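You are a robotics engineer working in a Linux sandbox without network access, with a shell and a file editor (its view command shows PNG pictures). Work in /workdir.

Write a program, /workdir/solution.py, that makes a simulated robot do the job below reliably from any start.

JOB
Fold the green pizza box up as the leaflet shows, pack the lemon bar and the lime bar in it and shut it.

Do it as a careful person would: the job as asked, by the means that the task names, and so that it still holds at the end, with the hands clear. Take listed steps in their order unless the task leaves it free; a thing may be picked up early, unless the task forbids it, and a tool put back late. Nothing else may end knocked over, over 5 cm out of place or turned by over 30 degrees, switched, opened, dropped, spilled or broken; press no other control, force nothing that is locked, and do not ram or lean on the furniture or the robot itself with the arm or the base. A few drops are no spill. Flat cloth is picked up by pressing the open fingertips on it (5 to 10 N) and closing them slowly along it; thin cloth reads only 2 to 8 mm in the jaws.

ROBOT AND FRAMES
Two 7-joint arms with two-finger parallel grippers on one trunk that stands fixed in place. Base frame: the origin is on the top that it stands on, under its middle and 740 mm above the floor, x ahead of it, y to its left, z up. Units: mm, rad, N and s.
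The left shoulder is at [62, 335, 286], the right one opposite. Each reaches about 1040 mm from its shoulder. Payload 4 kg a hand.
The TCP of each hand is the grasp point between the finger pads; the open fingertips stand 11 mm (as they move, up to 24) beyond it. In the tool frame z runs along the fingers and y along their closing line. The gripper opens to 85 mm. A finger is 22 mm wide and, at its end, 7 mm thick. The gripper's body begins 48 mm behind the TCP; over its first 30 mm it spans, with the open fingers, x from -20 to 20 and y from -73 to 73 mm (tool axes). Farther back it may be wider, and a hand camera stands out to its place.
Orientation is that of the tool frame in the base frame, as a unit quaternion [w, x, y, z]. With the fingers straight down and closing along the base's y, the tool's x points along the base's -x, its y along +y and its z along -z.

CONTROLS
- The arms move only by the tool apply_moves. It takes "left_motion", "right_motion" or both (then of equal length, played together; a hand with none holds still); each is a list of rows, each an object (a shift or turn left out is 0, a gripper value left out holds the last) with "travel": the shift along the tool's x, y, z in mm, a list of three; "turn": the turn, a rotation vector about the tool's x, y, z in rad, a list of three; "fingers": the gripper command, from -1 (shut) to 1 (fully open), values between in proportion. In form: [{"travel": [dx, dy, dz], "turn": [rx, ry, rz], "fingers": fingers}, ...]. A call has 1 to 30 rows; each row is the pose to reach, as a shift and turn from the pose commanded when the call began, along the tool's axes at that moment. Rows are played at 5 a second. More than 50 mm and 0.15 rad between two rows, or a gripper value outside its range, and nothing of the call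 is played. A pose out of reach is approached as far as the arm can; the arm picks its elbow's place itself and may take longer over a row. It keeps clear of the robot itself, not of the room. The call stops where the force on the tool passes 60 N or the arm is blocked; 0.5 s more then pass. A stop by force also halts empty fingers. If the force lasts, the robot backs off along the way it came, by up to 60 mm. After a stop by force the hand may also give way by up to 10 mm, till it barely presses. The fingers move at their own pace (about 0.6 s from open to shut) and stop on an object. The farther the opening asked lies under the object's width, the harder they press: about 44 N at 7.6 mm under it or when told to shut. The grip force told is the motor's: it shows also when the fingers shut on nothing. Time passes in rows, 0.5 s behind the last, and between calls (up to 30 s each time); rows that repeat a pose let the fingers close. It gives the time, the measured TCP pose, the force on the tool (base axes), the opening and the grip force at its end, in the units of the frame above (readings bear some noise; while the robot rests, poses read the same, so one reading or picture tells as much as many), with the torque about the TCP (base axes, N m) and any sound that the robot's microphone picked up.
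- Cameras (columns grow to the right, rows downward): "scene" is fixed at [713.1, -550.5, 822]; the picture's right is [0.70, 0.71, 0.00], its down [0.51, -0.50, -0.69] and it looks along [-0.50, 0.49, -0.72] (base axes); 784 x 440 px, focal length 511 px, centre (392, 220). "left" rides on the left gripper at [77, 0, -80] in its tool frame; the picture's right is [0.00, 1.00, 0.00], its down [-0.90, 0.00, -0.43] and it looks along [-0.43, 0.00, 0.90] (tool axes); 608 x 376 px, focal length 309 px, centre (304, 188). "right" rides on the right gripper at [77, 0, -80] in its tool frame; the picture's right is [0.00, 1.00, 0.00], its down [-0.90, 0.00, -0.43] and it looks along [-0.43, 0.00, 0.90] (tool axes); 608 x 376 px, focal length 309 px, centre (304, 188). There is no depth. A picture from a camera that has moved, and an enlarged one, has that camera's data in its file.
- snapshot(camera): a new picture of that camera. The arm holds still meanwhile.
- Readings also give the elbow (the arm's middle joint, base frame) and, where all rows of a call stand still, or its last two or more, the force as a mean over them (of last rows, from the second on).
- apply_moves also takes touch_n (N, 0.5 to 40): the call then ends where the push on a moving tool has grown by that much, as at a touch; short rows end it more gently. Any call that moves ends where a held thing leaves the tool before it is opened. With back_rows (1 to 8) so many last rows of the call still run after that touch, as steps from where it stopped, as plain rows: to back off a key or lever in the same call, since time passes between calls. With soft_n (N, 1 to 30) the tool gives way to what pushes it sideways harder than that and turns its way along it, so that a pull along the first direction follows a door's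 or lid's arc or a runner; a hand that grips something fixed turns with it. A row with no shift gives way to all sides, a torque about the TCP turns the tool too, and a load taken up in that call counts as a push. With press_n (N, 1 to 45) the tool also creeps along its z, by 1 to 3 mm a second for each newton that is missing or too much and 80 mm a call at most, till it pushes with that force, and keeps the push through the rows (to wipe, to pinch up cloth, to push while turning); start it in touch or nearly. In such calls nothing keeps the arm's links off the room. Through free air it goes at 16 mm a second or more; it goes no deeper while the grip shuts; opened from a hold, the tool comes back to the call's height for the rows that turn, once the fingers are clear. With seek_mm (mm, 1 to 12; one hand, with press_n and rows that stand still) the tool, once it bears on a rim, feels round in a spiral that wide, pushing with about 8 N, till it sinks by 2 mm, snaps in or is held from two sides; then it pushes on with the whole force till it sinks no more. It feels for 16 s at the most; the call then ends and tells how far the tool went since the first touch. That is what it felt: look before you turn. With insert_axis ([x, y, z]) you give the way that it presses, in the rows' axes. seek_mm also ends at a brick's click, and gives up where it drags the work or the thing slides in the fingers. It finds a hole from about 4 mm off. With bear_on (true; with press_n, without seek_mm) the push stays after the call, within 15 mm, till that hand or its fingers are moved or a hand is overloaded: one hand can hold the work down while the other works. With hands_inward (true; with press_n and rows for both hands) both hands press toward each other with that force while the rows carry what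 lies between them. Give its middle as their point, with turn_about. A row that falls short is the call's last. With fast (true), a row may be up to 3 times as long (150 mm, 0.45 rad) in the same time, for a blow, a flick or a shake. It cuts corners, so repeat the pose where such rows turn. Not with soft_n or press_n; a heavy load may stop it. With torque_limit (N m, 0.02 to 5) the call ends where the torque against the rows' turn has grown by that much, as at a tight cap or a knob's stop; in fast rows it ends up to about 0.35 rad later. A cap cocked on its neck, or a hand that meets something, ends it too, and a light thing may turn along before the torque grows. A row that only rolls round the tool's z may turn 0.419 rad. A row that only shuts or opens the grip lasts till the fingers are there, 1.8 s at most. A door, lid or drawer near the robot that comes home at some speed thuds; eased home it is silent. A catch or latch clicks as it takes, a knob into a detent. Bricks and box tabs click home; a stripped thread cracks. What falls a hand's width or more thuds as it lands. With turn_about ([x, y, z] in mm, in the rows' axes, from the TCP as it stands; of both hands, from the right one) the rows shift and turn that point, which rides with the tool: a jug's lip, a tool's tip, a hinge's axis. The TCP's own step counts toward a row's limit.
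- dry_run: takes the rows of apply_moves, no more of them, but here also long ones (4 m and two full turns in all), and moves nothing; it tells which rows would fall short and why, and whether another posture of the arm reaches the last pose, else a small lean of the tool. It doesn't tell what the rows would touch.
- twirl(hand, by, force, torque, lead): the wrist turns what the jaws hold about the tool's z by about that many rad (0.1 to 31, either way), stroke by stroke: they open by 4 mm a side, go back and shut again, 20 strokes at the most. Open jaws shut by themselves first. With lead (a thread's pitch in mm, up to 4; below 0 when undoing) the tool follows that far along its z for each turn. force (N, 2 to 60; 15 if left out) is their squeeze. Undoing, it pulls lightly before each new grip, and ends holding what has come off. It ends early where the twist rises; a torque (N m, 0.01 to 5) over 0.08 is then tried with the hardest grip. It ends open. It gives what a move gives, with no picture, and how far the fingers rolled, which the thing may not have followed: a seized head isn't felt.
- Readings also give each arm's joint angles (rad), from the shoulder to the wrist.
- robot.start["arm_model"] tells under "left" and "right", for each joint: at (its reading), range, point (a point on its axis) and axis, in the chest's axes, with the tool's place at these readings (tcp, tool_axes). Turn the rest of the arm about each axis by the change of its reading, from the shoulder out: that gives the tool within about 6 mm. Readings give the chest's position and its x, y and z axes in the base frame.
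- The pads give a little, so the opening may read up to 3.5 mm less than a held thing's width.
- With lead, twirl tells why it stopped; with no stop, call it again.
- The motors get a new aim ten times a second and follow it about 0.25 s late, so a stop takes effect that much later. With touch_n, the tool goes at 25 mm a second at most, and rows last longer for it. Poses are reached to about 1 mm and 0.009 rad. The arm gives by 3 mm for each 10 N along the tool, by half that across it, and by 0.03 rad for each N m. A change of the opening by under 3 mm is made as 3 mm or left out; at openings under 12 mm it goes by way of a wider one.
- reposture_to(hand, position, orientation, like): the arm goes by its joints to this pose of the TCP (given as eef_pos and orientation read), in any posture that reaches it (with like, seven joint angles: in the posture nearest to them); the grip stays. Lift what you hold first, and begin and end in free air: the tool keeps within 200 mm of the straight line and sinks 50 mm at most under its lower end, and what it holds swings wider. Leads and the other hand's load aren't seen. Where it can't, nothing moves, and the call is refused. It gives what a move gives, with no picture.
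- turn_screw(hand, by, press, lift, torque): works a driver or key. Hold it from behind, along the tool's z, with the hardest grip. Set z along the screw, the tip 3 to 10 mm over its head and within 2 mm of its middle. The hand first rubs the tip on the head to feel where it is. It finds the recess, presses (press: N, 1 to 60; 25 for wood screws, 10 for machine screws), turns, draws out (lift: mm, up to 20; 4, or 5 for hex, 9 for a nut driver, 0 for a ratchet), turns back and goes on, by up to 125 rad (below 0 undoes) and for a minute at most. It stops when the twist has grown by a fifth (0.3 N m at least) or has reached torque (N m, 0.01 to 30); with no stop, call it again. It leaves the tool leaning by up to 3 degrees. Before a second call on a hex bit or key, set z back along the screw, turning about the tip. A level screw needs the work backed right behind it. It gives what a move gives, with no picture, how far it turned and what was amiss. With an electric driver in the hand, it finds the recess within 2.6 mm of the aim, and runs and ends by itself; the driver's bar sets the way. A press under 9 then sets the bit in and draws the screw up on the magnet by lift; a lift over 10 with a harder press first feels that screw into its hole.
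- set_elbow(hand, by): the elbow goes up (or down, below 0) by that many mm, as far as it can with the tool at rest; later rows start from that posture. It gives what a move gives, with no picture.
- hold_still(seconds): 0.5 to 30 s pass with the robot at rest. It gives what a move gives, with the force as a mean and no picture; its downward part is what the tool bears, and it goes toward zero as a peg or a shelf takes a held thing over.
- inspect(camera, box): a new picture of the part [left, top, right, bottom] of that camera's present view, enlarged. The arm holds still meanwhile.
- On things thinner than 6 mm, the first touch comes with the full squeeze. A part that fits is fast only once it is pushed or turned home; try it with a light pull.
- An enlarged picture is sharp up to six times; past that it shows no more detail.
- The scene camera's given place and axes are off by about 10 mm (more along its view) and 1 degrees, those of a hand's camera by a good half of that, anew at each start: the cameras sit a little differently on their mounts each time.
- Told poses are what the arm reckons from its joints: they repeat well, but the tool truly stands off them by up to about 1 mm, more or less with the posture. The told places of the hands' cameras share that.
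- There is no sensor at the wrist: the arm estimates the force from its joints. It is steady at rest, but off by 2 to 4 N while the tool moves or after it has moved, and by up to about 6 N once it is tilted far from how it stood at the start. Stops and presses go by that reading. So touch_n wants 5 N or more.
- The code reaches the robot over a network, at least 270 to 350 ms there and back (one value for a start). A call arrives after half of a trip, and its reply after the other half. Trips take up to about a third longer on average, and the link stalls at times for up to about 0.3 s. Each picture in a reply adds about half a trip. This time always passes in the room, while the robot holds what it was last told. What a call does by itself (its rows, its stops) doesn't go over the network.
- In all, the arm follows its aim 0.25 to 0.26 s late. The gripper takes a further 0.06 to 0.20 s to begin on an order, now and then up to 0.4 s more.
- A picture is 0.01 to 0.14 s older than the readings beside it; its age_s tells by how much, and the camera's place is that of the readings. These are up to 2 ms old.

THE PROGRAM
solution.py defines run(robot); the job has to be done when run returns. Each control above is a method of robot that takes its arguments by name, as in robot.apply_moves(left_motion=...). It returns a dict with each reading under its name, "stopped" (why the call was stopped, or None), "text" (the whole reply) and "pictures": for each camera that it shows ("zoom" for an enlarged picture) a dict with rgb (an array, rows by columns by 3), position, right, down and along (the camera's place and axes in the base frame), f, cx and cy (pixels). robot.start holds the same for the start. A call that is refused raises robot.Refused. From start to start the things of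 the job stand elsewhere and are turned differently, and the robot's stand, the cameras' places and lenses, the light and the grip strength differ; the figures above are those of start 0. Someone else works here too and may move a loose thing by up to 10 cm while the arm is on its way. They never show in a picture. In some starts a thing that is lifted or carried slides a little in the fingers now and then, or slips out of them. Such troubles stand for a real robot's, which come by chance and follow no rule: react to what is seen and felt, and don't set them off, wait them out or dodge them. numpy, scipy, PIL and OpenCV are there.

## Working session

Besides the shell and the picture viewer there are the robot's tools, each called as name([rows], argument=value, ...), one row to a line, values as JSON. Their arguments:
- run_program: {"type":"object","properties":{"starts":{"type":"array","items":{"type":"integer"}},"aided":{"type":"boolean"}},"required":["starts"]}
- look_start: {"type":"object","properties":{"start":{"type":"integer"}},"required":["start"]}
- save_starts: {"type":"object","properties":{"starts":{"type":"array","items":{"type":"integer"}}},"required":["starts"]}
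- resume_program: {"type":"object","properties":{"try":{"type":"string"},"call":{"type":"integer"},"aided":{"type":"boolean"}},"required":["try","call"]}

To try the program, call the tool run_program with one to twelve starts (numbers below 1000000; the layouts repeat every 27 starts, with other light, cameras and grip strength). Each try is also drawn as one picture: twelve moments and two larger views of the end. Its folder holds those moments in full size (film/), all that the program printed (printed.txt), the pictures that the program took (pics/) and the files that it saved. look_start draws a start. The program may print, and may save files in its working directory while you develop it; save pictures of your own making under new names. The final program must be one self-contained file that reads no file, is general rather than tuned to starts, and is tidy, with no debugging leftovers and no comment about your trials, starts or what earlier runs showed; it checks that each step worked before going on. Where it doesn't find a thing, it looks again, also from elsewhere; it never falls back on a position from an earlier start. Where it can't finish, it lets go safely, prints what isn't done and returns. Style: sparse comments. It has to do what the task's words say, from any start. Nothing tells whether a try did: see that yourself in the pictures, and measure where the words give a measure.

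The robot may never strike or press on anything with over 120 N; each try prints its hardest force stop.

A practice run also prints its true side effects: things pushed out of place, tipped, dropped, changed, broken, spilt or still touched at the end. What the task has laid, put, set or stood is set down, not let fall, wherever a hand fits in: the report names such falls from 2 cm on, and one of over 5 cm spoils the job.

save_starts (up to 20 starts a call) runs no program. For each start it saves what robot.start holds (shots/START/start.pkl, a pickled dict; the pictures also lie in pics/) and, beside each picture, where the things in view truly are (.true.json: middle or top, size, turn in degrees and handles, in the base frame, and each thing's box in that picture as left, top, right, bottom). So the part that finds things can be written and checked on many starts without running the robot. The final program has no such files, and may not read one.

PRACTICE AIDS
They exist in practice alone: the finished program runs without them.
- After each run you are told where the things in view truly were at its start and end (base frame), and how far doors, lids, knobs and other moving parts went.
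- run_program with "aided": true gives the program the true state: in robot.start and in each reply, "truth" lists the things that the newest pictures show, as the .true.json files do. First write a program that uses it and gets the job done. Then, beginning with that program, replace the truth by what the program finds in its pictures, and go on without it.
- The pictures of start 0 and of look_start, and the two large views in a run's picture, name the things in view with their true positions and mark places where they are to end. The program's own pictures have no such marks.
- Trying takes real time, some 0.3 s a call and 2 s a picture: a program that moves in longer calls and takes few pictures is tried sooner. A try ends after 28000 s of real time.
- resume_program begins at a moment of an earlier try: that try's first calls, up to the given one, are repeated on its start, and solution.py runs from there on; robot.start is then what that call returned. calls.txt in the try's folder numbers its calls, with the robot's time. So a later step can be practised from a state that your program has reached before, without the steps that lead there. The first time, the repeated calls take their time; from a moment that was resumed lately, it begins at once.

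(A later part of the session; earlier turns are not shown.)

run_program(starts=[241,1134,1135,1138,1140,1142,1143,1145,1147,1148,1152,1154], aided=true)

```text
start 241: the program ran to its end; ended at 832 s after 448 calls; force stops 0; side effects: none; picture: runs/107_start241/film.png
truly, at the start (base frame, mm): green pizza box middle [148.0, -166.0, 2.0], turned -165.0 degrees; lemon bar middle [259.0, 112.0, 10.0], turned 108.0 degrees; green pizza box inside top [149.0, -168.0, 3.0], turned -165.0 degrees; green pizza box left back ear middle [274.0, -244.0, 2.0], turned to 0.0 degrees (shut 90.0, open 0.0); green pizza box left lid wing middle [291.0, -348.0, 2.0], turned to 0.0 degrees (shut 90.0, open 0.0); green pizza box left front ear middle [220.0, -36.0, 2.0], turned to -0.0 degrees (shut 90.0, open 0.0); green pizza box left side middle [247.0, -140.0, 2.0], turned to -0.0 degrees (shut 90.0, open 0.0); green pizza box lid middle [202.0, -369.0, 2.0], turned to 0.0 degrees (shut 90.0, open 0.0); green pizza box back wall middle [176.0, -270.0, 2.0], turned to -0.0 degrees (shut 90.0, open 0.0); green pizza box lid flap middle [227.0, -463.0, 2.0], turned to 0.0 degrees (shut 90.0, open 0.0); green pizza box inner wall middle [106.0, -7.0, 2.0], turned to 0.0 degrees (shut 90.0, open 0.0); green pizza box wall top middle [114.0, -35.0, 2.0], turned to -0.0 degrees (shut 90.0, open 0.0); green pizza box front wall middle [121.0, -63.0, 2.0], turned to -0.0 degrees (shut 90.0, open 0.0)
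truly, at the end (base frame, mm): green pizza box inside top [212.0, 92.0, 3.0], turned -179.0 degrees; green pizza box back wall middle [213.0, 13.0, 27.0], turned to 90.5 degrees (shut 90.0, open 0.0); green pizza box lid middle [212.0, 89.0, 50.0], turned to 91.4 degrees (shut 90.0, open 0.0); green pizza box left lid wing middle [284.0, 93.0, 30.0], turned to 88.0 degrees (shut 90.0, open 0.0); green pizza box left side middle [288.0, 95.0, 27.0], turned to 89.9 degrees (shut 90.0, open 0.0); green pizza box right lid wing middle [139.0, 91.0, 30.0], turned to 88.0 degrees (shut 90.0, open 0.0); green pizza box right side middle [135.0, 93.0, 27.0], turned to 89.9 degrees (shut 90.0, open 0.0); green pizza box wall top middle [211.0, 172.0, 53.0], turned to 80.0 degrees (shut 90.0, open 0.0); green pizza box inner wall middle [211.0, 169.0, 29.0], turned to 99.0 degrees (shut 90.0, open 0.0); green pizza box front wall middle [211.0, 176.0, 27.0], turned to 89.5 degrees (shut 90.0, open 0.0)
truly, parts that move: green pizza box left back ear turns from 90 (shut) to 0 (open) degrees: 0 at the start, -68.4 to 157.3 on the way, 90 at the end; green pizza box left lid wing turns from 90 (shut) to 0 (open) degrees: 0 at the start, -0.1 to 102.1 on the way, 88 at the end; green pizza box left front ear turns from 90 (shut) to 0 (open) degrees: -0 at the start, -68.5 to 158.3 on the way, 89.6 at the end; green pizza box left side turns from 90 (shut) to 0 (open) degrees: -0 at the start, -0.1 to 157.8 on the way, 89.9 at the end; green pizza box lid turns from 90 (shut) to 0 (open) degrees: 0 at the start, -0.7 to 91.4 on the way, 91.4 at the end; green pizza box back wall turns from 90 (shut) to 0 (open) degrees: -0 at the start, -3.5 to 90.5 on the way, 90.5 at the end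; green pizza box lid flap turns from 90 (shut) to 0 (open) degrees: 0 at the start, 0 to 171.8 on the way, 100.9 at the end; green pizza box inner wall turns from 90 (shut) to 0 (open) degrees: 0 at the start, 0 to 115.1 on the way, 99 at the end
The box is folded, holds both bars and is shut.

start 1134: the program ran to its end; ended at 791 s after 396 calls; force stops 0; side effects: none; picture: runs/107_start1134/film.png
truly, at the start (base frame, mm): green pizza box middle [149.0, -112.0, 2.0], turned -168.0 degrees; lemon bar middle [288.0, 205.0, 10.0], turned -160.0 degrees; green pizza box inside top [150.0, -113.0, 3.0], turned -168.0 degrees; lime bar middle [45.0, 204.0, 10.0], turned -53.0 degrees; green pizza box left side middle [249.0, -91.0, 2.0], turned to -0.0 degrees (shut 90.0, open 0.0); green pizza box left back ear middle [271.0, -195.0, 2.0], turned to 0.0 degrees (shut 90.0, open 0.0); green pizza box left front ear middle [228.0, 14.0, 2.0], turned to -0.0 degrees (shut 90.0, open 0.0); green pizza box left lid wing middle [282.0, -301.0, 2.0], turned to 0.0 degrees (shut 90.0, open 0.0); green pizza box back wall middle [171.0, -217.0, 2.0], turned to -0.0 degrees (shut 90.0, open 0.0); green pizza box front wall middle [128.0, -6.0, 2.0], turned to -0.0 degrees (shut 90.0, open 0.0); green pizza box wall top middle [122.0, 22.0, 2.0], turned to -0.0 degrees (shut 90.0, open 0.0); green pizza box inner wall middle [116.0, 50.0, 2.0], turned to 0.0 degrees (shut 90.0, open 0.0); green pizza box lid middle [192.0, -317.0, 2.0], turned to 0.0 degrees (shut 90.0, open 0.0)
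truly, at the end (base frame, mm): green pizza box inside top [310.0, 2.0, 3.0], turned 168.0 degrees; green pizza box lid middle [309.0, -1.0, 50.0], turned to 91.4 degrees (shut 90.0, open 0.0); green pizza box back wall middle [293.0, -76.0, 27.0], turned to 90.5 degrees (shut 90.0, open 0.0); green pizza box left lid wing middle [381.0, -13.0, 30.0], turned to 88.1 degrees (shut 90.0, open 0.0); green pizza box left side middle [384.0, -12.0, 27.0], turned to 90.9 degrees (shut 90.0, open 0.0); green pizza box wall top middle [326.0, 81.0, 53.0], turned to 79.6 degrees (shut 90.0, open 0.0); green pizza box right lid wing middle [238.0, 17.0, 30.0], turned to 88.1 degrees (shut 90.0, open 0.0); green pizza box right side middle [235.0, 19.0, 27.0], turned to 90.7 degrees (shut 90.0, open 0.0); green pizza box inner wall middle [325.0, 77.0, 29.0], turned to 99.5 degrees (shut 90.0, open 0.0); green pizza box front wall middle [327.0, 84.0, 27.0], turned to 89.5 degrees (shut 90.0, open 0.0)
truly, parts that move: green pizza box left side turns from 90 (shut) to 0 (open) degrees: -0 at the start, -0.1 to 158.5 on the way, 90.9 at the end; green pizza box left back ear turns from 90 (shut) to 0 (open) degrees: 0 at the start, -70.6 to 156.1 on the way, 90 at the end; green pizza box left front ear turns from 90 (shut) to 0 (open) degrees: -0 at the start, -70.7 to 157.8 on the way, 89.6 at the end; green pizza box left lid wing turns from 90 (shut) to 0 (open) degrees: 0 at the start, -0.1 to 105.1 on the way, 88.1 at the end; green pizza box back wall turns from 90 (shut) to 0 (open) degrees: -0 at the start, -3.7 to 90.5 on the way, 90.5 at the end; green pizza box front wall turns from 90 (shut) to 0 (open) degrees: -0 at the start, -0.1 to 90 on the way, 89.5 at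 the end; green pizza box wall top turns from 90 (shut) to 0 (open) degrees: -0 at the start, -0 to 80.3 on the way, 79.6 at the end; green pizza box inner wall turns from 90 (shut) to 0 (open) degrees: 0 at the start, 0 to 109.6 on the way, 99.5 at the end
The box is folded, holds both bars and is shut.

start 1135: the program ran to its end; ended at 864 s after 439 calls; force stops 0; side effects: none; picture: runs/107_start1135/film.png
truly, at the start (base frame, mm): green pizza box middle [100.0, -145.0, 2.0], turned -178.0 degrees; lemon bar middle [177.0, 213.0, 10.0], turned 21.0 degrees; green pizza box inside top [100.0, -147.0, 3.0], turned -178.0 degrees; lime bar middle [53.0, 192.0, 10.0], turned 7.0 degrees; green pizza box left front ear middle [198.0, -34.0, 2.0], turned to -0.0 degrees (shut 90.0, open 0.0); green pizza box left back ear middle [205.0, -249.0, 2.0], turned to 0.0 degrees (shut 90.0, open 0.0); green pizza box left side middle [202.0, -142.0, 2.0], turned to -0.0 degrees (shut 90.0, open 0.0); green pizza box left lid wing middle [198.0, -355.0, 2.0], turned to 0.0 degrees (shut 90.0, open 0.0); green pizza box inner wall middle [95.0, 19.0, 2.0], turned to 0.0 degrees (shut 90.0, open 0.0)
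truly, at the end (base frame, mm): green pizza box middle [233.0, 53.0, 2.0], turned 179.0 degrees; green pizza box inside top [233.0, 51.0, 3.0], turned 179.0 degrees; green pizza box lid middle [233.0, 49.0, 50.0], turned to 91.3 degrees (shut 90.0, open 0.0); green pizza box left lid wing middle [305.0, 50.0, 30.0], turned to 88.1 degrees (shut 90.0, open 0.0); green pizza box left side middle [309.0, 52.0, 27.0], turned to 90.8 degrees (shut 90.0, open 0.0); green pizza box wall top middle [234.0, 132.0, 53.0], turned to 80.3 degrees (shut 90.0, open 0.0); green pizza box inner wall middle [234.0, 128.0, 28.0], turned to 98.8 degrees (shut 90.0, open 0.0); green pizza box front wall middle [234.0, 135.0, 27.0], turned to 89.5 degrees (shut 90.0, open 0.0); green pizza box back wall middle [232.0, -28.0, 27.0], turned to 90.5 degrees (shut 90.0, open 0.0); green pizza box right lid wing middle [160.0, 52.0, 30.0], turned to 88.0 degrees (shut 90.0, open 0.0); green pizza box right side middle [156.0, 54.0, 27.0], turned to 90.2 degrees (shut 90.0, open 0.0)
truly, parts that move: green pizza box left front ear turns from 90 (shut) to 0 (open) degrees: -0 at the start, -67.7 to 157.1 on the way, 89.6 at the end; green pizza box left back ear turns from 90 (shut) to 0 (open) degrees: 0 at the start, -67.7 to 157.5 on the way, 90 at the end; green pizza box left side turns from 90 (shut) to 0 (open) degrees: -0 at the start, -0.1 to 157.6 on the way, 90.8 at the end; green pizza box left lid wing turns from 90 (shut) to 0 (open) degrees: 0 at the start, -0.1 to 103.7 on the way, 88.1 at the end; green pizza box inner wall turns from 90 (shut) to 0 (open) degrees: 0 at the start, 0 to 109.4 on the way, 98.8 at the end; green pizza box wall top turns from 90 (shut) to 0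 (open) degrees: -0 at the start, -0.4 to 80.8 on the way, 80.3 at the end; green pizza box back wall turns from 90 (shut) to 0 (open) degrees: -0 at the start, -3.1 to 90.5 on the way, 90.5 at the end; green pizza box front wall turns from 90 (shut) to 0 (open) degrees: -0 at the start, -0.2 to 90.5 on the way, 89.5 at the end
The box is folded, holds both bars and is shut.

start 1138: the program ran to its end; ended at 881 s after 482 calls; force stops 0; side effects: none; picture: runs/107_start1138/film.png
truly, at the start (base frame, mm): green pizza box middle [160.0, -157.0, 2.0], turned -169.0 degrees; lemon bar middle [208.0, 263.0, 10.0], turned 161.0 degrees; green pizza box inside top [160.0, -159.0, 3.0], turned -169.0 degrees; lime bar middle [152.0, 138.0, 10.0], turned -118.0 degrees; green pizza box left lid wing middle [290.0, -349.0, 2.0], turned to 0.0 degrees (shut 90.0, open 0.0); green pizza box left back ear middle [280.0, -243.0, 2.0], turned to 0.0 degrees (shut 90.0, open 0.0); green pizza box left side middle [260.0, -138.0, 2.0], turned to -0.0 degrees (shut 90.0, open 0.0); green pizza box lid middle [199.0, -363.0, 2.0], turned to 0.0 degrees (shut 90.0, open 0.0); green pizza box left front ear middle [240.0, -33.0, 2.0], turned to -0.0 degrees (shut 90.0, open 0.0); green pizza box lid flap middle [218.0, -458.0, 2.0], turned to 0.0 degrees (shut 90.0, open 0.0); green pizza box back wall middle [180.0, -263.0, 2.0], turned to -0.0 degrees (shut 90.0, open 0.0)
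truly, at the end (base frame, mm): green pizza box inside top [262.0, 73.0, 3.0], turned 180.0 degrees; green pizza box lid middle [262.0, 70.0, 50.0], turned to 91.3 degrees (shut 90.0, open 0.0); green pizza box back wall middle [262.0, -7.0, 27.0], turned to 90.5 degrees (shut 90.0, open 0.0); green pizza box right lid wing middle [190.0, 73.0, 30.0], turned to 88.0 degrees (shut 90.0, open 0.0); green pizza box right side middle [186.0, 75.0, 27.0], turned to 90.4 degrees (shut 90.0, open 0.0); green pizza box wall top middle [263.0, 153.0, 53.0], turned to 79.5 degrees (shut 90.0, open 0.0); green pizza box left lid wing middle [335.0, 72.0, 30.0], turned to 87.9 degrees (shut 90.0, open 0.0); green pizza box left side middle [339.0, 74.0, 27.0], turned to 89.8 degrees (shut 90.0, open 0.0); green pizza box lid flap middle [263.0, 142.0, 27.0], turned to 101.2 degrees (shut 90.0, open 0.0); green pizza box inner wall middle [263.0, 149.0, 29.0], turned to 99.6 degrees (shut 90.0, open 0.0); green pizza box front wall middle [263.0, 156.0, 27.0], turned to 89.5 degrees (shut 90.0, open 0.0)
truly, parts that move: green pizza box left lid wing turns from 90 (shut) to 0 (open) degrees: 0 at the start, -0.1 to 102 on the way, 87.9 at the end; green pizza box left back ear turns from 90 (shut) to 0 (open) degrees: 0 at the start, -70.3 to 159.9 on the way, 91.2 at the end; green pizza box left side turns from 90 (shut) to 0 (open) degrees: -0 at the start, -0.1 to 158.4 on the way, 89.8 at the end; green pizza box lid turns from 90 (shut) to 0 (open) degrees: 0 at the start, -0.7 to 91.3 on the way, 91.3 at the end; green pizza box left front ear turns from 90 (shut) to 0 (open) degrees: -0 at the start, -70.3 to 157.7 on the way, 89.6 at the end; green pizza box lid flap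 turns from 90 (shut) to 0 (open) degrees: 0 at the start, -0.1 to 172 on the way, 101.2 at the end; green pizza box back wall turns from 90 (shut) to 0 (open) degrees: -0 at the start, -3.3 to 90.5 on the way, 90.5 at the end; green pizza box inner wall turns from 90 (shut) to 0 (open) degrees: 0 at the start, 0 to 112.8 on the way, 99.6 at the end
The box is folded, holds both bars and is shut.

start 1140: the program ran to its end; ended at 783 s after 407 calls; force stops 0; side effects: none; picture: runs/107_start1140/film.png
truly, at the start (base frame, mm): green pizza box middle [189.0, -163.0, 2.0], turned -167.0 degrees; lemon bar middle [156.0, 161.0, 10.0], turned -44.0 degrees; green pizza box inside top [189.0, -165.0, 3.0], turned -167.0 degrees; lime bar middle [27.0, 184.0, 10.0], turned -128.0 degrees; green pizza box left back ear middle [312.0, -245.0, 2.0], turned to 0.0 degrees (shut 90.0, open 0.0); green pizza box left side middle [288.0, -141.0, 2.0], turned to -0.0 degrees (shut 90.0, open 0.0); green pizza box left lid wing middle [325.0, -351.0, 2.0], turned to 0.0 degrees (shut 90.0, open 0.0); green pizza box left front ear middle [265.0, -36.0, 2.0], turned to -0.0 degrees (shut 90.0, open 0.0); green pizza box back wall middle [212.0, -268.0, 2.0], turned to -0.0 degrees (shut 90.0, open 0.0); green pizza box lid middle [235.0, -368.0, 2.0], turned to 0.0 degrees (shut 90.0, open 0.0); green pizza box front wall middle [165.0, -59.0, 2.0], turned to -0.0 degrees (shut 90.0, open 0.0); green pizza box wall top middle [159.0, -31.0, 2.0], turned to -0.0 degrees (shut 90.0, open 0.0)
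truly, at the end (base frame, mm): green pizza box middle [259.0, 33.0, 2.0], turned 178.0 degrees; green pizza box inside top [258.0, 31.0, 3.0], turned 178.0 degrees; green pizza box lid middle [258.0, 28.0, 50.0], turned to 91.7 degrees (shut 90.0, open 0.0); green pizza box wall top middle [261.0, 111.0, 53.0], turned to 79.6 degrees (shut 90.0, open 0.0); green pizza box right lid wing middle [186.0, 33.0, 30.0], turned to 87.9 degrees (shut 90.0, open 0.0); green pizza box back wall middle [256.0, -49.0, 27.0], turned to 90.5 degrees (shut 90.0, open 0.0); green pizza box right side middle [182.0, 35.0, 27.0], turned to 89.8 degrees (shut 90.0, open 0.0); green pizza box right back ear middle [208.0, -44.0, 27.0], turned to 90.0 degrees (shut 90.0, open 0.0); green pizza box left lid wing middle [331.0, 28.0, 30.0], turned to 88.1 degrees (shut 90.0, open 0.0); green pizza box lid flap middle [261.0, 100.0, 26.0], turned to 100.5 degrees (shut 90.0, open 0.0); green pizza box left side middle [335.0, 30.0, 27.0], turned to 91.0 degrees (shut 90.0, open 0.0); green pizza box inner wall middle [261.0, 107.0, 29.0], turned to 99.4 degrees (shut 90.0, open 0.0); green pizza box front wall middle [261.0, 114.0, 27.0], turned to 89.5 degrees (shut 90.0, open 0.0); green pizza box right front ear middle [214.0, 113.0, 27.0], turned to 89.6 degrees (shut 90.0, open 0.0)
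truly, parts that move: green pizza box left back ear turns from 90 (shut) to 0 (open) degrees: 0 at the start, -69.4 to 155.3 on the way, 90 at the end; green pizza box left side turns from 90 (shut) to 0 (open) degrees: -0 at the start, -0.1 to 158.1 on the way, 91 at the end; green pizza box left lid wing turns from 90 (shut) to 0 (open) degrees: 0 at the start, -0.1 to 104.3 on the way, 88.1 at the end; green pizza box left front ear turns from 90 (shut) to 0 (open) degrees: -0 at the start, -69.5 to 159.5 on the way, 89.6 at the end; green pizza box back wall turns from 90 (shut) to 0 (open) degrees: -0 at the start, -3 to 90.5 on the way, 90.5 at the end; green pizza box lid turns from 90 (shut) to 0 (open) degrees: 0 at the start, -0.9 to 91.7 on the way, 91.7 at the end; green pizza box front wall turns from 90 (shut) to 0 (open) degrees: -0 at the start, -0.1 to 90 on the way, 89.5 at the end; green pizza box wall top turns from 90 (shut) to 0 (open) degrees: -0 at the start, -0 to 80.6 on the way, 79.6 at the end
The box is folded, holds both bars and is shut.

start 1142: the program ran to its end; ended at 801 s after 407 calls; force stops 0; side effects: none; picture: runs/107_start1142/film.png
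truly, at the start (base frame, mm): green pizza box middle [216.0, -129.0, 2.0], turned -177.0 degrees; lemon bar middle [168.0, 221.0, 10.0], turned 142.0 degrees; green pizza box inside top [216.0, -131.0, 3.0], turned -177.0 degrees; lime bar middle [8.0, 149.0, 10.0], turned -79.0 degrees; green pizza box left back ear middle [323.0, -231.0, 2.0], turned to 0.0 degrees (shut 90.0, open 0.0); green pizza box left side middle [318.0, -124.0, 2.0], turned to -0.0 degrees (shut 90.0, open 0.0); green pizza box left lid wing middle [317.0, -337.0, 2.0], turned to 0.0 degrees (shut 90.0, open 0.0); green pizza box left front ear middle [313.0, -17.0, 2.0], turned to -0.0 degrees (shut 90.0, open 0.0); green pizza box back wall middle [221.0, -236.0, 2.0], turned to -0.0 degrees (shut 90.0, open 0.0); green pizza box lid middle [226.0, -338.0, 2.0], turned to 0.0 degrees (shut 90.0, open 0.0); green pizza box inner wall middle [208.0, 36.0, 2.0], turned to 0.0 degrees (shut 90.0, open 0.0); green pizza box wall top middle [210.0, 7.0, 2.0], turned to -0.0 degrees (shut 90.0, open 0.0); green pizza box front wall middle [211.0, -22.0, 2.0], turned to -0.0 degrees (shut 90.0, open 0.0); green pizza box lid flap middle [230.0, -435.0, 2.0], turned to 0.0 degrees (shut 90.0, open 0.0)
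truly, at the end (base frame, mm): green pizza box inside top [265.0, 72.0, 3.0], turned 178.0 degrees; green pizza box lid middle [265.0, 69.0, 50.0], turned to 91.3 degrees (shut 90.0, open 0.0); green pizza box left lid wing middle [338.0, 69.0, 30.0], turned to 88.0 degrees (shut 90.0, open 0.0); green pizza box wall top middle [268.0, 152.0, 53.0], turned to 78.9 degrees (shut 90.0, open 0.0); green pizza box left side middle [341.0, 71.0, 27.0], turned to 90.3 degrees (shut 90.0, open 0.0); green pizza box back wall middle [262.0, -8.0, 27.0], turned to 90.5 degrees (shut 90.0, open 0.0); green pizza box lid flap middle [268.0, 141.0, 27.0], turned to 101.2 degrees (shut 90.0, open 0.0); green pizza box inner wall middle [268.0, 148.0, 29.0], turned to 100.1 degrees (shut 90.0, open 0.0); green pizza box front wall middle [268.0, 155.0, 27.0], turned to 89.6 degrees (shut 90.0, open 0.0); green pizza box right lid wing middle [192.0, 75.0, 30.0], turned to 88.0 degrees (shut 90.0, open 0.0); green pizza box right side middle [189.0, 77.0, 27.0], turned to 89.9 degrees (shut 90.0, open 0.0)
truly, parts that move: green pizza box left back ear turns from 90 (shut) to 0 (open) degrees: 0 at the start, -69.3 to 154.9 on the way, 90 at the end; green pizza box left side turns from 90 (shut) to 0 (open) degrees: -0 at the start, -0.1 to 158.1 on the way, 90.3 at the end; green pizza box left lid wing turns from 90 (shut) to 0 (open) degrees: 0 at the start, -0.1 to 105 on the way, 88 at the end; green pizza box left front ear turns from 90 (shut) to 0 (open) degrees: -0 at the start, -69.3 to 159.3 on the way, 89.6 at the end; green pizza box back wall turns from 90 (shut) to 0 (open) degrees: -0 at the start, -3.2 to 90.5 on the way, 90.5 at the end; green pizza box lid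 turns from 90 (shut) to 0 (open) degrees: 0 at the start, -0.7 to 91.3 on the way, 91.3 at the end; green pizza box inner wall turns from 90 (shut) to 0 (open) degrees: 0 at the start, 0 to 111.6 on the way, 100.1 at the end; green pizza box wall top turns from 90 (shut) to 0 (open) degrees: -0 at the start, -0.1 to 80.6 on the way, 78.9 at the end
The box is folded, holds both bars and is shut.

start 1143: the program ran to its end; ended at 877 s after 462 calls; force stops 0; side effects: none; picture: runs/107_start1143/film.png
truly, at the start (base frame, mm): green pizza box middle [155.0, -154.0, 2.0], turned 167.0 degrees; lemon bar middle [247.0, 161.0, 10.0], turned -146.0 degrees; green pizza box inside top [155.0, -156.0, 3.0], turned 167.0 degrees; lime bar middle [40.0, 167.0, 10.0], turned 72.0 degrees; green pizza box left front ear middle [278.0, -71.0, 2.0], turned to -0.0 degrees (shut 90.0, open 0.0); green pizza box left back ear middle [231.0, -281.0, 2.0], turned to 0.0 degrees (shut 90.0, open 0.0); green pizza box left side middle [255.0, -176.0, 2.0], turned to -0.0 degrees (shut 90.0, open 0.0); green pizza box inner wall middle [191.0, 6.0, 2.0], turned to 0.0 degrees (shut 90.0, open 0.0); green pizza box wall top middle [184.0, -21.0, 2.0], turned to -0.0 degrees (shut 90.0, open 0.0); green pizza box left lid wing middle [199.0, -382.0, 2.0], turned to 0.0 degrees (shut 90.0, open 0.0); green pizza box front wall middle [178.0, -50.0, 2.0], turned to -0.0 degrees (shut 90.0, open 0.0); green pizza box back wall middle [132.0, -259.0, 2.0], turned to -0.0 degrees (shut 90.0, open 0.0)
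truly, at the end (base frame, mm): green pizza box inside top [225.0, 93.0, 3.0], turned 179.0 degrees; green pizza box lid middle [225.0, 90.0, 51.0], turned to 91.0 degrees (shut 90.0, open 0.0); green pizza box back wall middle [224.0, 13.0, 27.0], turned to 90.5 degrees (shut 90.0, open 0.0); green pizza box left lid wing middle [298.0, 92.0, 31.0], turned to 88.1 degrees (shut 90.0, open 0.0); green pizza box left side middle [301.0, 94.0, 27.0], turned to 90.8 degrees (shut 90.0, open 0.0); green pizza box right lid wing middle [153.0, 94.0, 31.0], turned to 88.0 degrees (shut 90.0, open 0.0); green pizza box right side middle [149.0, 95.0, 27.0], turned to 89.9 degrees (shut 90.0, open 0.0); green pizza box wall top middle [226.0, 173.0, 53.0], turned to 80.1 degrees (shut 90.0, open 0.0); green pizza box lid flap middle [226.0, 162.0, 28.0], turned to 100.6 degrees (shut 90.0, open 0.0); green pizza box inner wall middle [226.0, 169.0, 28.0], turned to 99.0 degrees (shut 90.0, open 0.0); green pizza box front wall middle [226.0, 177.0, 27.0], turned to 89.5 degrees (shut 90.0, open 0.0); leaflet middle [-167.0, -211.0, 133.0], turned 90.0 degrees
truly, parts that move: green pizza box left front ear turns from 90 (shut) to 0 (open) degrees: -0 at the start, -68.5 to 156.5 on the way, 89.6 at the end; green pizza box left back ear turns from 90 (shut) to 0 (open) degrees: 0 at the start, -68.5 to 153 on the way, 90 at the end; green pizza box left side turns from 90 (shut) to 0 (open) degrees: -0 at the start, -0.1 to 157.8 on the way, 90.8 at the end; green pizza box inner wall turns from 90 (shut) to 0 (open) degrees: 0 at the start, 0 to 109.7 on the way, 99 at the end; green pizza box wall top turns from 90 (shut) to 0 (open) degrees: -0 at the start, -0 to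 80.6 on the way, 80.1 at the end; green pizza box left lid wing turns from 90 (shut) to 0 (open) degrees: 0 at the start, -0.1 to 102.7 on the way, 88.1 at the end; green pizza box front wall turns from 90 (shut) to 0 (open) degrees: -0 at the start, -0.2 to 90.5 on the way, 89.5 at the end; green pizza box back wall turns from 90 (shut) to 0 (open) degrees: -0 at the start, -3.1 to 90.5 on the way, 90.5 at the end
The box is folded, holds both bars and is shut.

start 1145: the program ran to its end; ended at 904 s after 465 calls; force stops 0; side effects: none; picture: runs/107_start1145/film.png
truly, at the start (base frame, mm): green pizza box middle [174.0, -176.0, 2.0], turned 171.0 degrees; lemon bar middle [134.0, 115.0, 10.0], turned 98.0 degrees; green pizza box inside top [174.0, -177.0, 3.0], turned 171.0 degrees; lime bar middle [159.0, 227.0, 10.0], turned -47.0 degrees; green pizza box left side middle [275.0, -191.0, 2.0], turned to -0.0 degrees (shut 90.0, open 0.0); green pizza box left back ear middle [258.0, -297.0, 2.0], turned to 0.0 degrees (shut 90.0, open 0.0); green pizza box left front ear middle [291.0, -85.0, 2.0], turned to -0.0 degrees (shut 90.0, open 0.0); green pizza box left lid wing middle [232.0, -400.0, 2.0], turned to 0.0 degrees (shut 90.0, open 0.0); green pizza box inner wall middle [199.0, -13.0, 2.0], turned to 0.0 degrees (shut 90.0, open 0.0); green pizza box back wall middle [158.0, -282.0, 2.0], turned to -0.0 degrees (shut 90.0, open 0.0); green pizza box wall top middle [195.0, -41.0, 2.0], turned to -0.0 degrees (shut 90.0, open 0.0)
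truly, at the end (base frame, mm): green pizza box middle [233.0, 76.0, 2.0], turned 180.0 degrees; green pizza box inside top [233.0, 74.0, 3.0], turned 180.0 degrees; green pizza box lid middle [233.0, 71.0, 50.0], turned to 91.7 degrees (shut 90.0, open 0.0); green pizza box left lid wing middle [305.0, 74.0, 30.0], turned to 88.0 degrees (shut 90.0, open 0.0); green pizza box left side middle [309.0, 76.0, 27.0], turned to 89.9 degrees (shut 90.0, open 0.0); green pizza box wall top middle [233.0, 155.0, 53.0], turned to 80.0 degrees (shut 90.0, open 0.0); green pizza box left front ear middle [280.0, 154.0, 27.0], turned to 89.6 degrees (shut 90.0, open 0.0); green pizza box back wall middle [233.0, -5.0, 27.0], turned to 90.5 degrees (shut 90.0, open 0.0); green pizza box lid flap middle [233.0, 143.0, 26.0], turned to 101.4 degrees (shut 90.0, open 0.0); green pizza box inner wall middle [233.0, 151.0, 29.0], turned to 99.1 degrees (shut 90.0, open 0.0); green pizza box front wall middle [233.0, 158.0, 27.0], turned to 89.5 degrees (shut 90.0, open 0.0); green pizza box right lid wing middle [160.0, 74.0, 30.0], turned to 88.0 degrees (shut 90.0, open 0.0); green pizza box right side middle [156.0, 76.0, 27.0], turned to 90.3 degrees (shut 90.0, open 0.0); leaflet middle [-204.0, -131.0, 133.0], turned 88.0 degrees
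truly, parts that move: green pizza box left side turns from 90 (shut) to 0 (open) degrees: -0 at the start, -0.1 to 159.2 on the way, 89.9 at the end; green pizza box left back ear turns from 90 (shut) to 0 (open) degrees: 0 at the start, -72.9 to 158 on the way, 90.4 at the end; green pizza box left front ear turns from 90 (shut) to 0 (open) degrees: -0 at the start, -72.9 to 159.2 on the way, 89.6 at the end; green pizza box left lid wing turns from 90 (shut) to 0 (open) degrees: 0 at the start, -0.1 to 104.2 on the way, 88 at the end; green pizza box inner wall turns from 90 (shut) to 0 (open) degrees: 0 at the start, 0 to 111.3 on the way, 99.1 at the end; green pizza box back wall turns from 90 (shut) to 0 (open) degrees: -0 at the start, -3.2 to 90.5 on the way, 90.5 at the end; green pizza box wall top turns from 90 (shut) to 0 (open) degrees: -0 at the start, -0.1 to 80.5 on the way, 80 at the end; green pizza box right side turns from 90 (shut) to 0 (open) degrees: -0 at the start, -0.1 to 156.1 on the way, 90.3 at the end
The box is folded, holds both bars and is shut.

start 1147: the program ran to its end; ended at 924 s after 484 calls; force stops 0; side effects: none; picture: runs/107_start1147/film.png
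truly, at the start (base frame, mm): green pizza box middle [237.0, -127.0, 2.0], turned -176.0 degrees; lemon bar middle [230.0, 144.0, 10.0], turned 155.0 degrees; green pizza box inside top [237.0, -129.0, 3.0], turned -176.0 degrees; lime bar middle [69.0, 211.0, 10.0], turned 21.0 degrees; green pizza box left side middle [339.0, -120.0, 2.0], turned to -0.0 degrees (shut 90.0, open 0.0); green pizza box left front ear middle [332.0, -13.0, 2.0], turned to -0.0 degrees (shut 90.0, open 0.0); green pizza box left back ear middle [346.0, -227.0, 2.0], turned to 0.0 degrees (shut 90.0, open 0.0); green pizza box front wall middle [230.0, -20.0, 2.0], turned to -0.0 degrees (shut 90.0, open 0.0); green pizza box wall top middle [228.0, 9.0, 2.0], turned to -0.0 degrees (shut 90.0, open 0.0); green pizza box back wall middle [244.0, -234.0, 2.0], turned to -0.0 degrees (shut 90.0, open 0.0); green pizza box inner wall middle [226.0, 37.0, 2.0], turned to 0.0 degrees (shut 90.0, open 0.0); green pizza box left lid wing middle [343.0, -333.0, 2.0], turned to 0.0 degrees (shut 90.0, open 0.0); green pizza box lid middle [251.0, -336.0, 2.0], turned to 0.0 degrees (shut 90.0, open 0.0); green pizza box right side middle [135.0, -134.0, 2.0], turned to -0.0 degrees (shut 90.0, open 0.0); green pizza box right front ear middle [128.0, -26.0, 2.0], turned to -0.0 degrees (shut 90.0, open 0.0); green pizza box right back ear middle [142.0, -240.0, 2.0], turned to 0.0 degrees (shut 90.0, open 0.0)
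truly, at the end (base frame, mm): green pizza box inside top [262.0, 73.0, 3.0], turned 180.0 degrees; green pizza box lid middle [262.0, 71.0, 50.0], turned to 91.5 degrees (shut 90.0, open 0.0); green pizza box back wall middle [261.0, -6.0, 27.0], turned to 90.4 degrees (shut 90.0, open 0.0); green pizza box right lid wing middle [189.0, 74.0, 30.0], turned to 88.0 degrees (shut 90.0, open 0.0); green pizza box right side middle [186.0, 76.0, 27.0], turned to 89.9 degrees (shut 90.0, open 0.0); green pizza box wall top middle [263.0, 154.0, 53.0], turned to 79.7 degrees (shut 90.0, open 0.0); green pizza box left lid wing middle [335.0, 72.0, 30.0], turned to 88.0 degrees (shut 90.0, open 0.0); green pizza box left side middle [339.0, 74.0, 27.0], turned to 89.9 degrees (shut 90.0, open 0.0); green pizza box lid flap middle [263.0, 142.0, 27.0], turned to 101.3 degrees (shut 90.0, open 0.0); green pizza box inner wall middle [263.0, 150.0, 29.0], turned to 99.3 degrees (shut 90.0, open 0.0); green pizza box right front ear middle [216.0, 154.0, 27.0], turned to 89.6 degrees (shut 90.0, open 0.0); green pizza box front wall middle [263.0, 157.0, 27.0], turned to 89.5 degrees (shut 90.0, open 0.0)
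truly, parts that move: green pizza box left side turns from 90 (shut) to 0 (open) degrees: -0 at the start, -0.1 to 159.4 on the way, 89.9 at the end; green pizza box left front ear turns from 90 (shut) to 0 (open) degrees: -0 at the start, -73.4 to 159.6 on the way, 89.6 at the end; green pizza box left back ear turns from 90 (shut) to 0 (open) degrees: 0 at the start, -73.3 to 155.9 on the way, 90 at the end; green pizza box front wall turns from 90 (shut) to 0 (open) degrees: -0 at the start, -0 to 90.5 on the way, 89.5 at the end; green pizza box wall top turns from 90 (shut) to 0 (open) degrees: -0 at the start, -0 to 80.2 on the way, 79.7 at the end; green pizza box back wall turns from 90 (shut) to 0 (open) degrees: -0 at the start, -3.3 to 90.5 on the way, 90.4 at the end; green pizza box inner wall turns from 90 (shut) to 0 (open) degrees: 0 at the start, 0 to 111.9 on the way, 99.3 at the end; green pizza box left lid wing turns from 90 (shut) to 0 (open) degrees: 0 at the start, -0.1 to 101.7 on the way, 88 at the end
The box is folded, holds both bars and is shut.

start 1148: the program ran to its end; ended at 968 s after 520 calls; force stops 0; side effects: none; picture: runs/107_start1148/film.png
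truly, at the start (base frame, mm): green pizza box middle [182.0, -98.0, 2.0], turned -151.0 degrees; lemon bar middle [169.0, 279.0, 10.0], turned -168.0 degrees; green pizza box inside top [183.0, -99.0, 3.0], turned -151.0 degrees; lime bar middle [235.0, 110.0, 10.0], turned -108.0 degrees; green pizza box left lid wing middle [365.0, -239.0, 2.0], turned to 0.0 degrees (shut 90.0, open 0.0); green pizza box left back ear middle [323.0, -142.0, 2.0], turned to 0.0 degrees (shut 90.0, open 0.0); green pizza box lid middle [283.0, -281.0, 2.0], turned to -0.0 degrees (shut 90.0, open 0.0); green pizza box back wall middle [234.0, -192.0, 2.0], turned to -0.0 degrees (shut 90.0, open 0.0); green pizza box left side middle [271.0, -48.0, 2.0], turned to -0.0 degrees (shut 90.0, open 0.0); green pizza box lid flap middle [330.0, -366.0, 2.0], turned to 0.0 degrees (shut 90.0, open 0.0); green pizza box right lid wing middle [205.0, -328.0, 2.0], turned to 0.0 degrees (shut 90.0, open 0.0); green pizza box left front ear middle [219.0, 46.0, 2.0], turned to -0.0 degrees (shut 90.0, open 0.0); green pizza box right back ear middle [144.0, -241.0, 2.0], turned to 0.0 degrees (shut 90.0, open 0.0)
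truly, at the end (base frame, mm): green pizza box inside top [229.0, 94.0, 3.0], turned -179.0 degrees; green pizza box lid middle [229.0, 91.0, 51.0], turned to 90.9 degrees (shut 90.0, open 0.0); green pizza box left lid wing middle [301.0, 95.0, 31.0], turned to 87.9 degrees (shut 90.0, open 0.0); green pizza box back wall middle [230.0, 14.0, 27.0], turned to 90.5 degrees (shut 90.0, open 0.0); green pizza box left side middle [305.0, 97.0, 27.0], turned to 89.8 degrees (shut 90.0, open 0.0); green pizza box right lid wing middle [156.0, 92.0, 31.0], turned to 87.9 degrees (shut 90.0, open 0.0); green pizza box right side middle [152.0, 94.0, 27.0], turned to 89.8 degrees (shut 90.0, open 0.0); green pizza box wall top middle [227.0, 174.0, 53.0], turned to 79.8 degrees (shut 90.0, open 0.0); green pizza box lid flap middle [227.0, 163.0, 28.0], turned to 100.7 degrees (shut 90.0, open 0.0); green pizza box inner wall middle [227.0, 170.0, 29.0], turned to 99.3 degrees (shut 90.0, open 0.0); green pizza box front wall middle [227.0, 177.0, 27.0], turned to 89.5 degrees (shut 90.0, open 0.0)
truly, parts that move: green pizza box left lid wing turns from 90 (shut) to 0 (open) degrees: 0 at the start, -0.2 to 105.6 on the way, 87.9 at the end; green pizza box left back ear turns from 90 (shut) to 0 (open) degrees: 0 at the start, -55.6 to 155.9 on the way, 90 at the end; green pizza box lid turns from 90 (shut) to 0 (open) degrees: -0 at the start, -0.8 to 90.9 on the way, 90.9 at the end; green pizza box back wall turns from 90 (shut) to 0 (open) degrees: -0 at the start, -3.5 to 90.5 on the way, 90.5 at the end; green pizza box left side turns from 90 (shut) to 0 (open) degrees: -0 at the start, -0.1 to 154 on the way, 89.8 at the end; green pizza box lid flap turns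 from 90 (shut) to 0 (open) degrees: 0 at the start, -0.1 to 171.2 on the way, 100.7 at the end; green pizza box right lid wing turns from 90 (shut) to 0 (open) degrees: 0 at the start, -0.1 to 100.4 on the way, 87.9 at the end; green pizza box left front ear turns from 90 (shut) to 0 (open) degrees: -0 at the start, -55.6 to 155.2 on the way, 89.6 at the end
The box is folded, holds both bars and is shut.

start 1152: the program ran to its end; ended at 1706 s after 836 calls; force stops 0; side effects: none; picture: runs/107_start1152/film.png
truly, at the start (base frame, mm): green pizza box middle [167.0, 1.0, 2.0], turned 12.0 degrees; lemon bar middle [-5.0, -216.0, 10.0], turned -19.0 degrees; green pizza box inside top [167.0, 2.0, 3.0], turned 12.0 degrees; lime bar middle [181.0, -254.0, 10.0], turned -12.0 degrees; green pizza box right front ear middle [289.0, -84.0, 2.0], turned to -0.0 degrees (shut 90.0, open 0.0); green pizza box right side middle [268.0, 21.0, 2.0], turned to -0.0 degrees (shut 90.0, open 0.0); leaflet middle [440.0, 198.0, 133.0], turned -100.0 degrees; green pizza box front wall middle [189.0, -104.0, 2.0], turned to -0.0 degrees (shut 90.0, open 0.0); green pizza box wall top middle [195.0, -133.0, 2.0], turned to -0.0 degrees (shut 90.0, open 0.0); green pizza box inner wall middle [200.0, -161.0, 2.0], turned to 0.0 degrees (shut 90.0, open 0.0); green pizza box right back ear middle [246.0, 126.0, 2.0], turned to 0.0 degrees (shut 90.0, open 0.0); loaf tin middle [495.0, -280.0, 35.0], turned -84.0 degrees; green pizza box back wall middle [146.0, 106.0, 2.0], turned to -0.0 degrees (shut 90.0, open 0.0); green pizza box left front ear middle [89.0, -125.0, 2.0], turned to -0.0 degrees (shut 90.0, open 0.0); green pizza box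 left side middle [67.0, -20.0, 2.0], turned to -0.0 degrees (shut 90.0, open 0.0); green pizza box right lid wing middle [215.0, 227.0, 2.0], turned to 0.0 degrees (shut 90.0, open 0.0)
truly, at the end (base frame, mm): green pizza box middle [178.0, -176.0, 2.0], turned 0.0 degrees; lemon bar middle [177.0, -194.0, 13.0], turned 91.0 degrees; green pizza box inside top [178.0, -174.0, 3.0], turned 0.0 degrees; lime bar middle [178.0, -136.0, 13.0], turned -86.0 degrees; green pizza box lid flap middle [179.0, 4.0, 164.0], turned to 101.0 degrees (shut 90.0, open 0.0); green pizza box left lid wing middle [97.0, -26.0, 101.0], turned to 61.2 degrees (shut 90.0, open 0.0); green pizza box right lid wing middle [260.0, -26.0, 101.0], turned to 61.4 degrees (shut 90.0, open 0.0); green pizza box lid middle [179.0, -12.0, 90.0], turned to 37.7 degrees (shut 90.0, open 0.0); green pizza box left back ear middle [131.0, -99.0, 27.0], turned to 92.4 degrees (shut 90.0, open 0.0); green pizza box right back ear middle [226.0, -98.0, 26.0], turned to 90.7 degrees (shut 90.0, open 0.0); green pizza box right side middle [254.0, -176.0, 27.0], turned to 91.5 degrees (shut 90.0, open 0.0); green pizza box back wall middle [179.0, -71.0, 12.0], turned to 24.4 degrees (shut 90.0, open 0.0); green pizza box left side middle [102.0, -176.0, 27.0], turned to 90.0 degrees (shut 90.0, open 0.0); green pizza box wall top middle [178.0, -255.0, 53.0], turned to 78.4 degrees (shut 90.0, open 0.0); green pizza box left front ear middle [131.0, -254.0, 27.0], turned to 89.6 degrees (shut 90.0, open 0.0); green pizza box inner wall middle [178.0, -251.0, 29.0], turned to 100.6 degrees (shut 90.0, open 0.0)
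truly, parts that move: green pizza box right front ear turns from 90 (shut) to 0 (open) degrees: -0 at the start, -69 to 159.5 on the way, 89.6 at the end; green pizza box right side turns from 90 (shut) to 0 (open) degrees: -0 at the start, -0 to 158 on the way, 91.5 at the end; green pizza box front wall turns from 90 (shut) to 0 (open) degrees: -0 at the start, -0.1 to 90.5 on the way, 89.6 at the end; green pizza box wall top turns from 90 (shut) to 0 (open) degrees: -0 at the start, -0.1 to 81 on the way, 78.4 at the end; green pizza box inner wall turns from 90 (shut) to 0 (open) degrees: 0 at the start, 0 to 106.2 on the way, 100.6 at the end; green pizza box right back ear turns from 90 (shut) to 0 (open) degrees: 0 at the start, -69 to 158 on the way, 90.7 at the end; green pizza box back wall turns from 90 (shut) to 0 (open) degrees: -0 at the start, -3 to 35.3 on the way, 24.4 at the end; green pizza box left front ear turns from 90 (shut) to 0 (open) degrees: -0 at the start, -67.1 to 155.5 on the way, 89.6 at the end
Stopped: bringing the lid down does not work
Not done: bringing the lid down, shutting the lid

start 1154: the program ran to its end; ended at 828 s after 432 calls; force stops 0; side effects: none; picture: runs/107_start1154/film.png
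truly, at the start (base frame, mm): green pizza box middle [87.0, -158.0, 2.0], turned -171.0 degrees; lemon bar middle [287.0, 126.0, 10.0], turned -17.0 degrees; green pizza box inside top [87.0, -160.0, 3.0], turned -171.0 degrees; lime bar middle [170.0, 142.0, 10.0], turned -85.0 degrees; green pizza box left lid wing middle [211.0, -354.0, 2.0], turned to 0.0 degrees (shut 90.0, open 0.0); green pizza box left back ear middle [204.0, -248.0, 2.0], turned to 0.0 degrees (shut 90.0, open 0.0); green pizza box left front ear middle [171.0, -36.0, 2.0], turned to -0.0 degrees (shut 90.0, open 0.0)
truly, at the end (base frame, mm): green pizza box inside top [261.0, 7.0, 3.0], turned 180.0 degrees; green pizza box lid middle [261.0, 4.0, 50.0], turned to 91.4 degrees (shut 90.0, open 0.0); green pizza box wall top middle [261.0, 87.0, 53.0], turned to 79.1 degrees (shut 90.0, open 0.0); green pizza box right lid wing middle [188.0, 7.0, 30.0], turned to 88.0 degrees (shut 90.0, open 0.0); green pizza box right side middle [184.0, 9.0, 27.0], turned to 90.0 degrees (shut 90.0, open 0.0); green pizza box lid flap middle [261.0, 76.0, 27.0], turned to 101.1 degrees (shut 90.0, open 0.0); green pizza box inner wall middle [261.0, 84.0, 29.0], turned to 99.9 degrees (shut 90.0, open 0.0); green pizza box front wall middle [261.0, 91.0, 27.0], turned to 89.6 degrees (shut 90.0, open 0.0); green pizza box left lid wing middle [333.0, 7.0, 30.0], turned to 88.0 degrees (shut 90.0, open 0.0); green pizza box back wall middle [261.0, -72.0, 27.0], turned to 90.5 degrees (shut 90.0, open 0.0); green pizza box left side middle [337.0, 9.0, 27.0], turned to 90.2 degrees (shut 90.0, open 0.0)
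truly, parts that move: green pizza box left lid wing turns from 90 (shut) to 0 (open) degrees: 0 at the start, -0.1 to 99 on the way, 88 at the end; green pizza box left back ear turns from 90 (shut) to 0 (open) degrees: 0 at the start, -68 to 156.2 on the way, 89.7 at the end; green pizza box left front ear turns from 90 (shut) to 0 (open) degrees: -0 at the start, -68.1 to 155.9 on the way, 89.6 at the end; green pizza box inner wall turns from 90 (shut) to 0 (open) degrees: 0 at the start, 0 to 114.5 on the way, 99.9 at the end; green pizza box left side turns from 90 (shut) to 0 (open) degrees: -0 at the start, -0 to 157.7 on the way, 90.2 at the end; green pizza box back wall turns from 90 (shut) to 0 (open) degrees: -0 at the start, -3.4 to 90.5 on the way, 90.5 at the end; green pizza box front wall turns from 90 (shut) to 0 (open) degrees: -0 at the start, -0.1 to 90.2 on the way, 89.6 at the end; green pizza box right side turns from 90 (shut) to 0 (open) degrees: -0 at the start, -0.1 to 157.7 on the way, 90 at the end
The box is folded, holds both bars and is shut.
```

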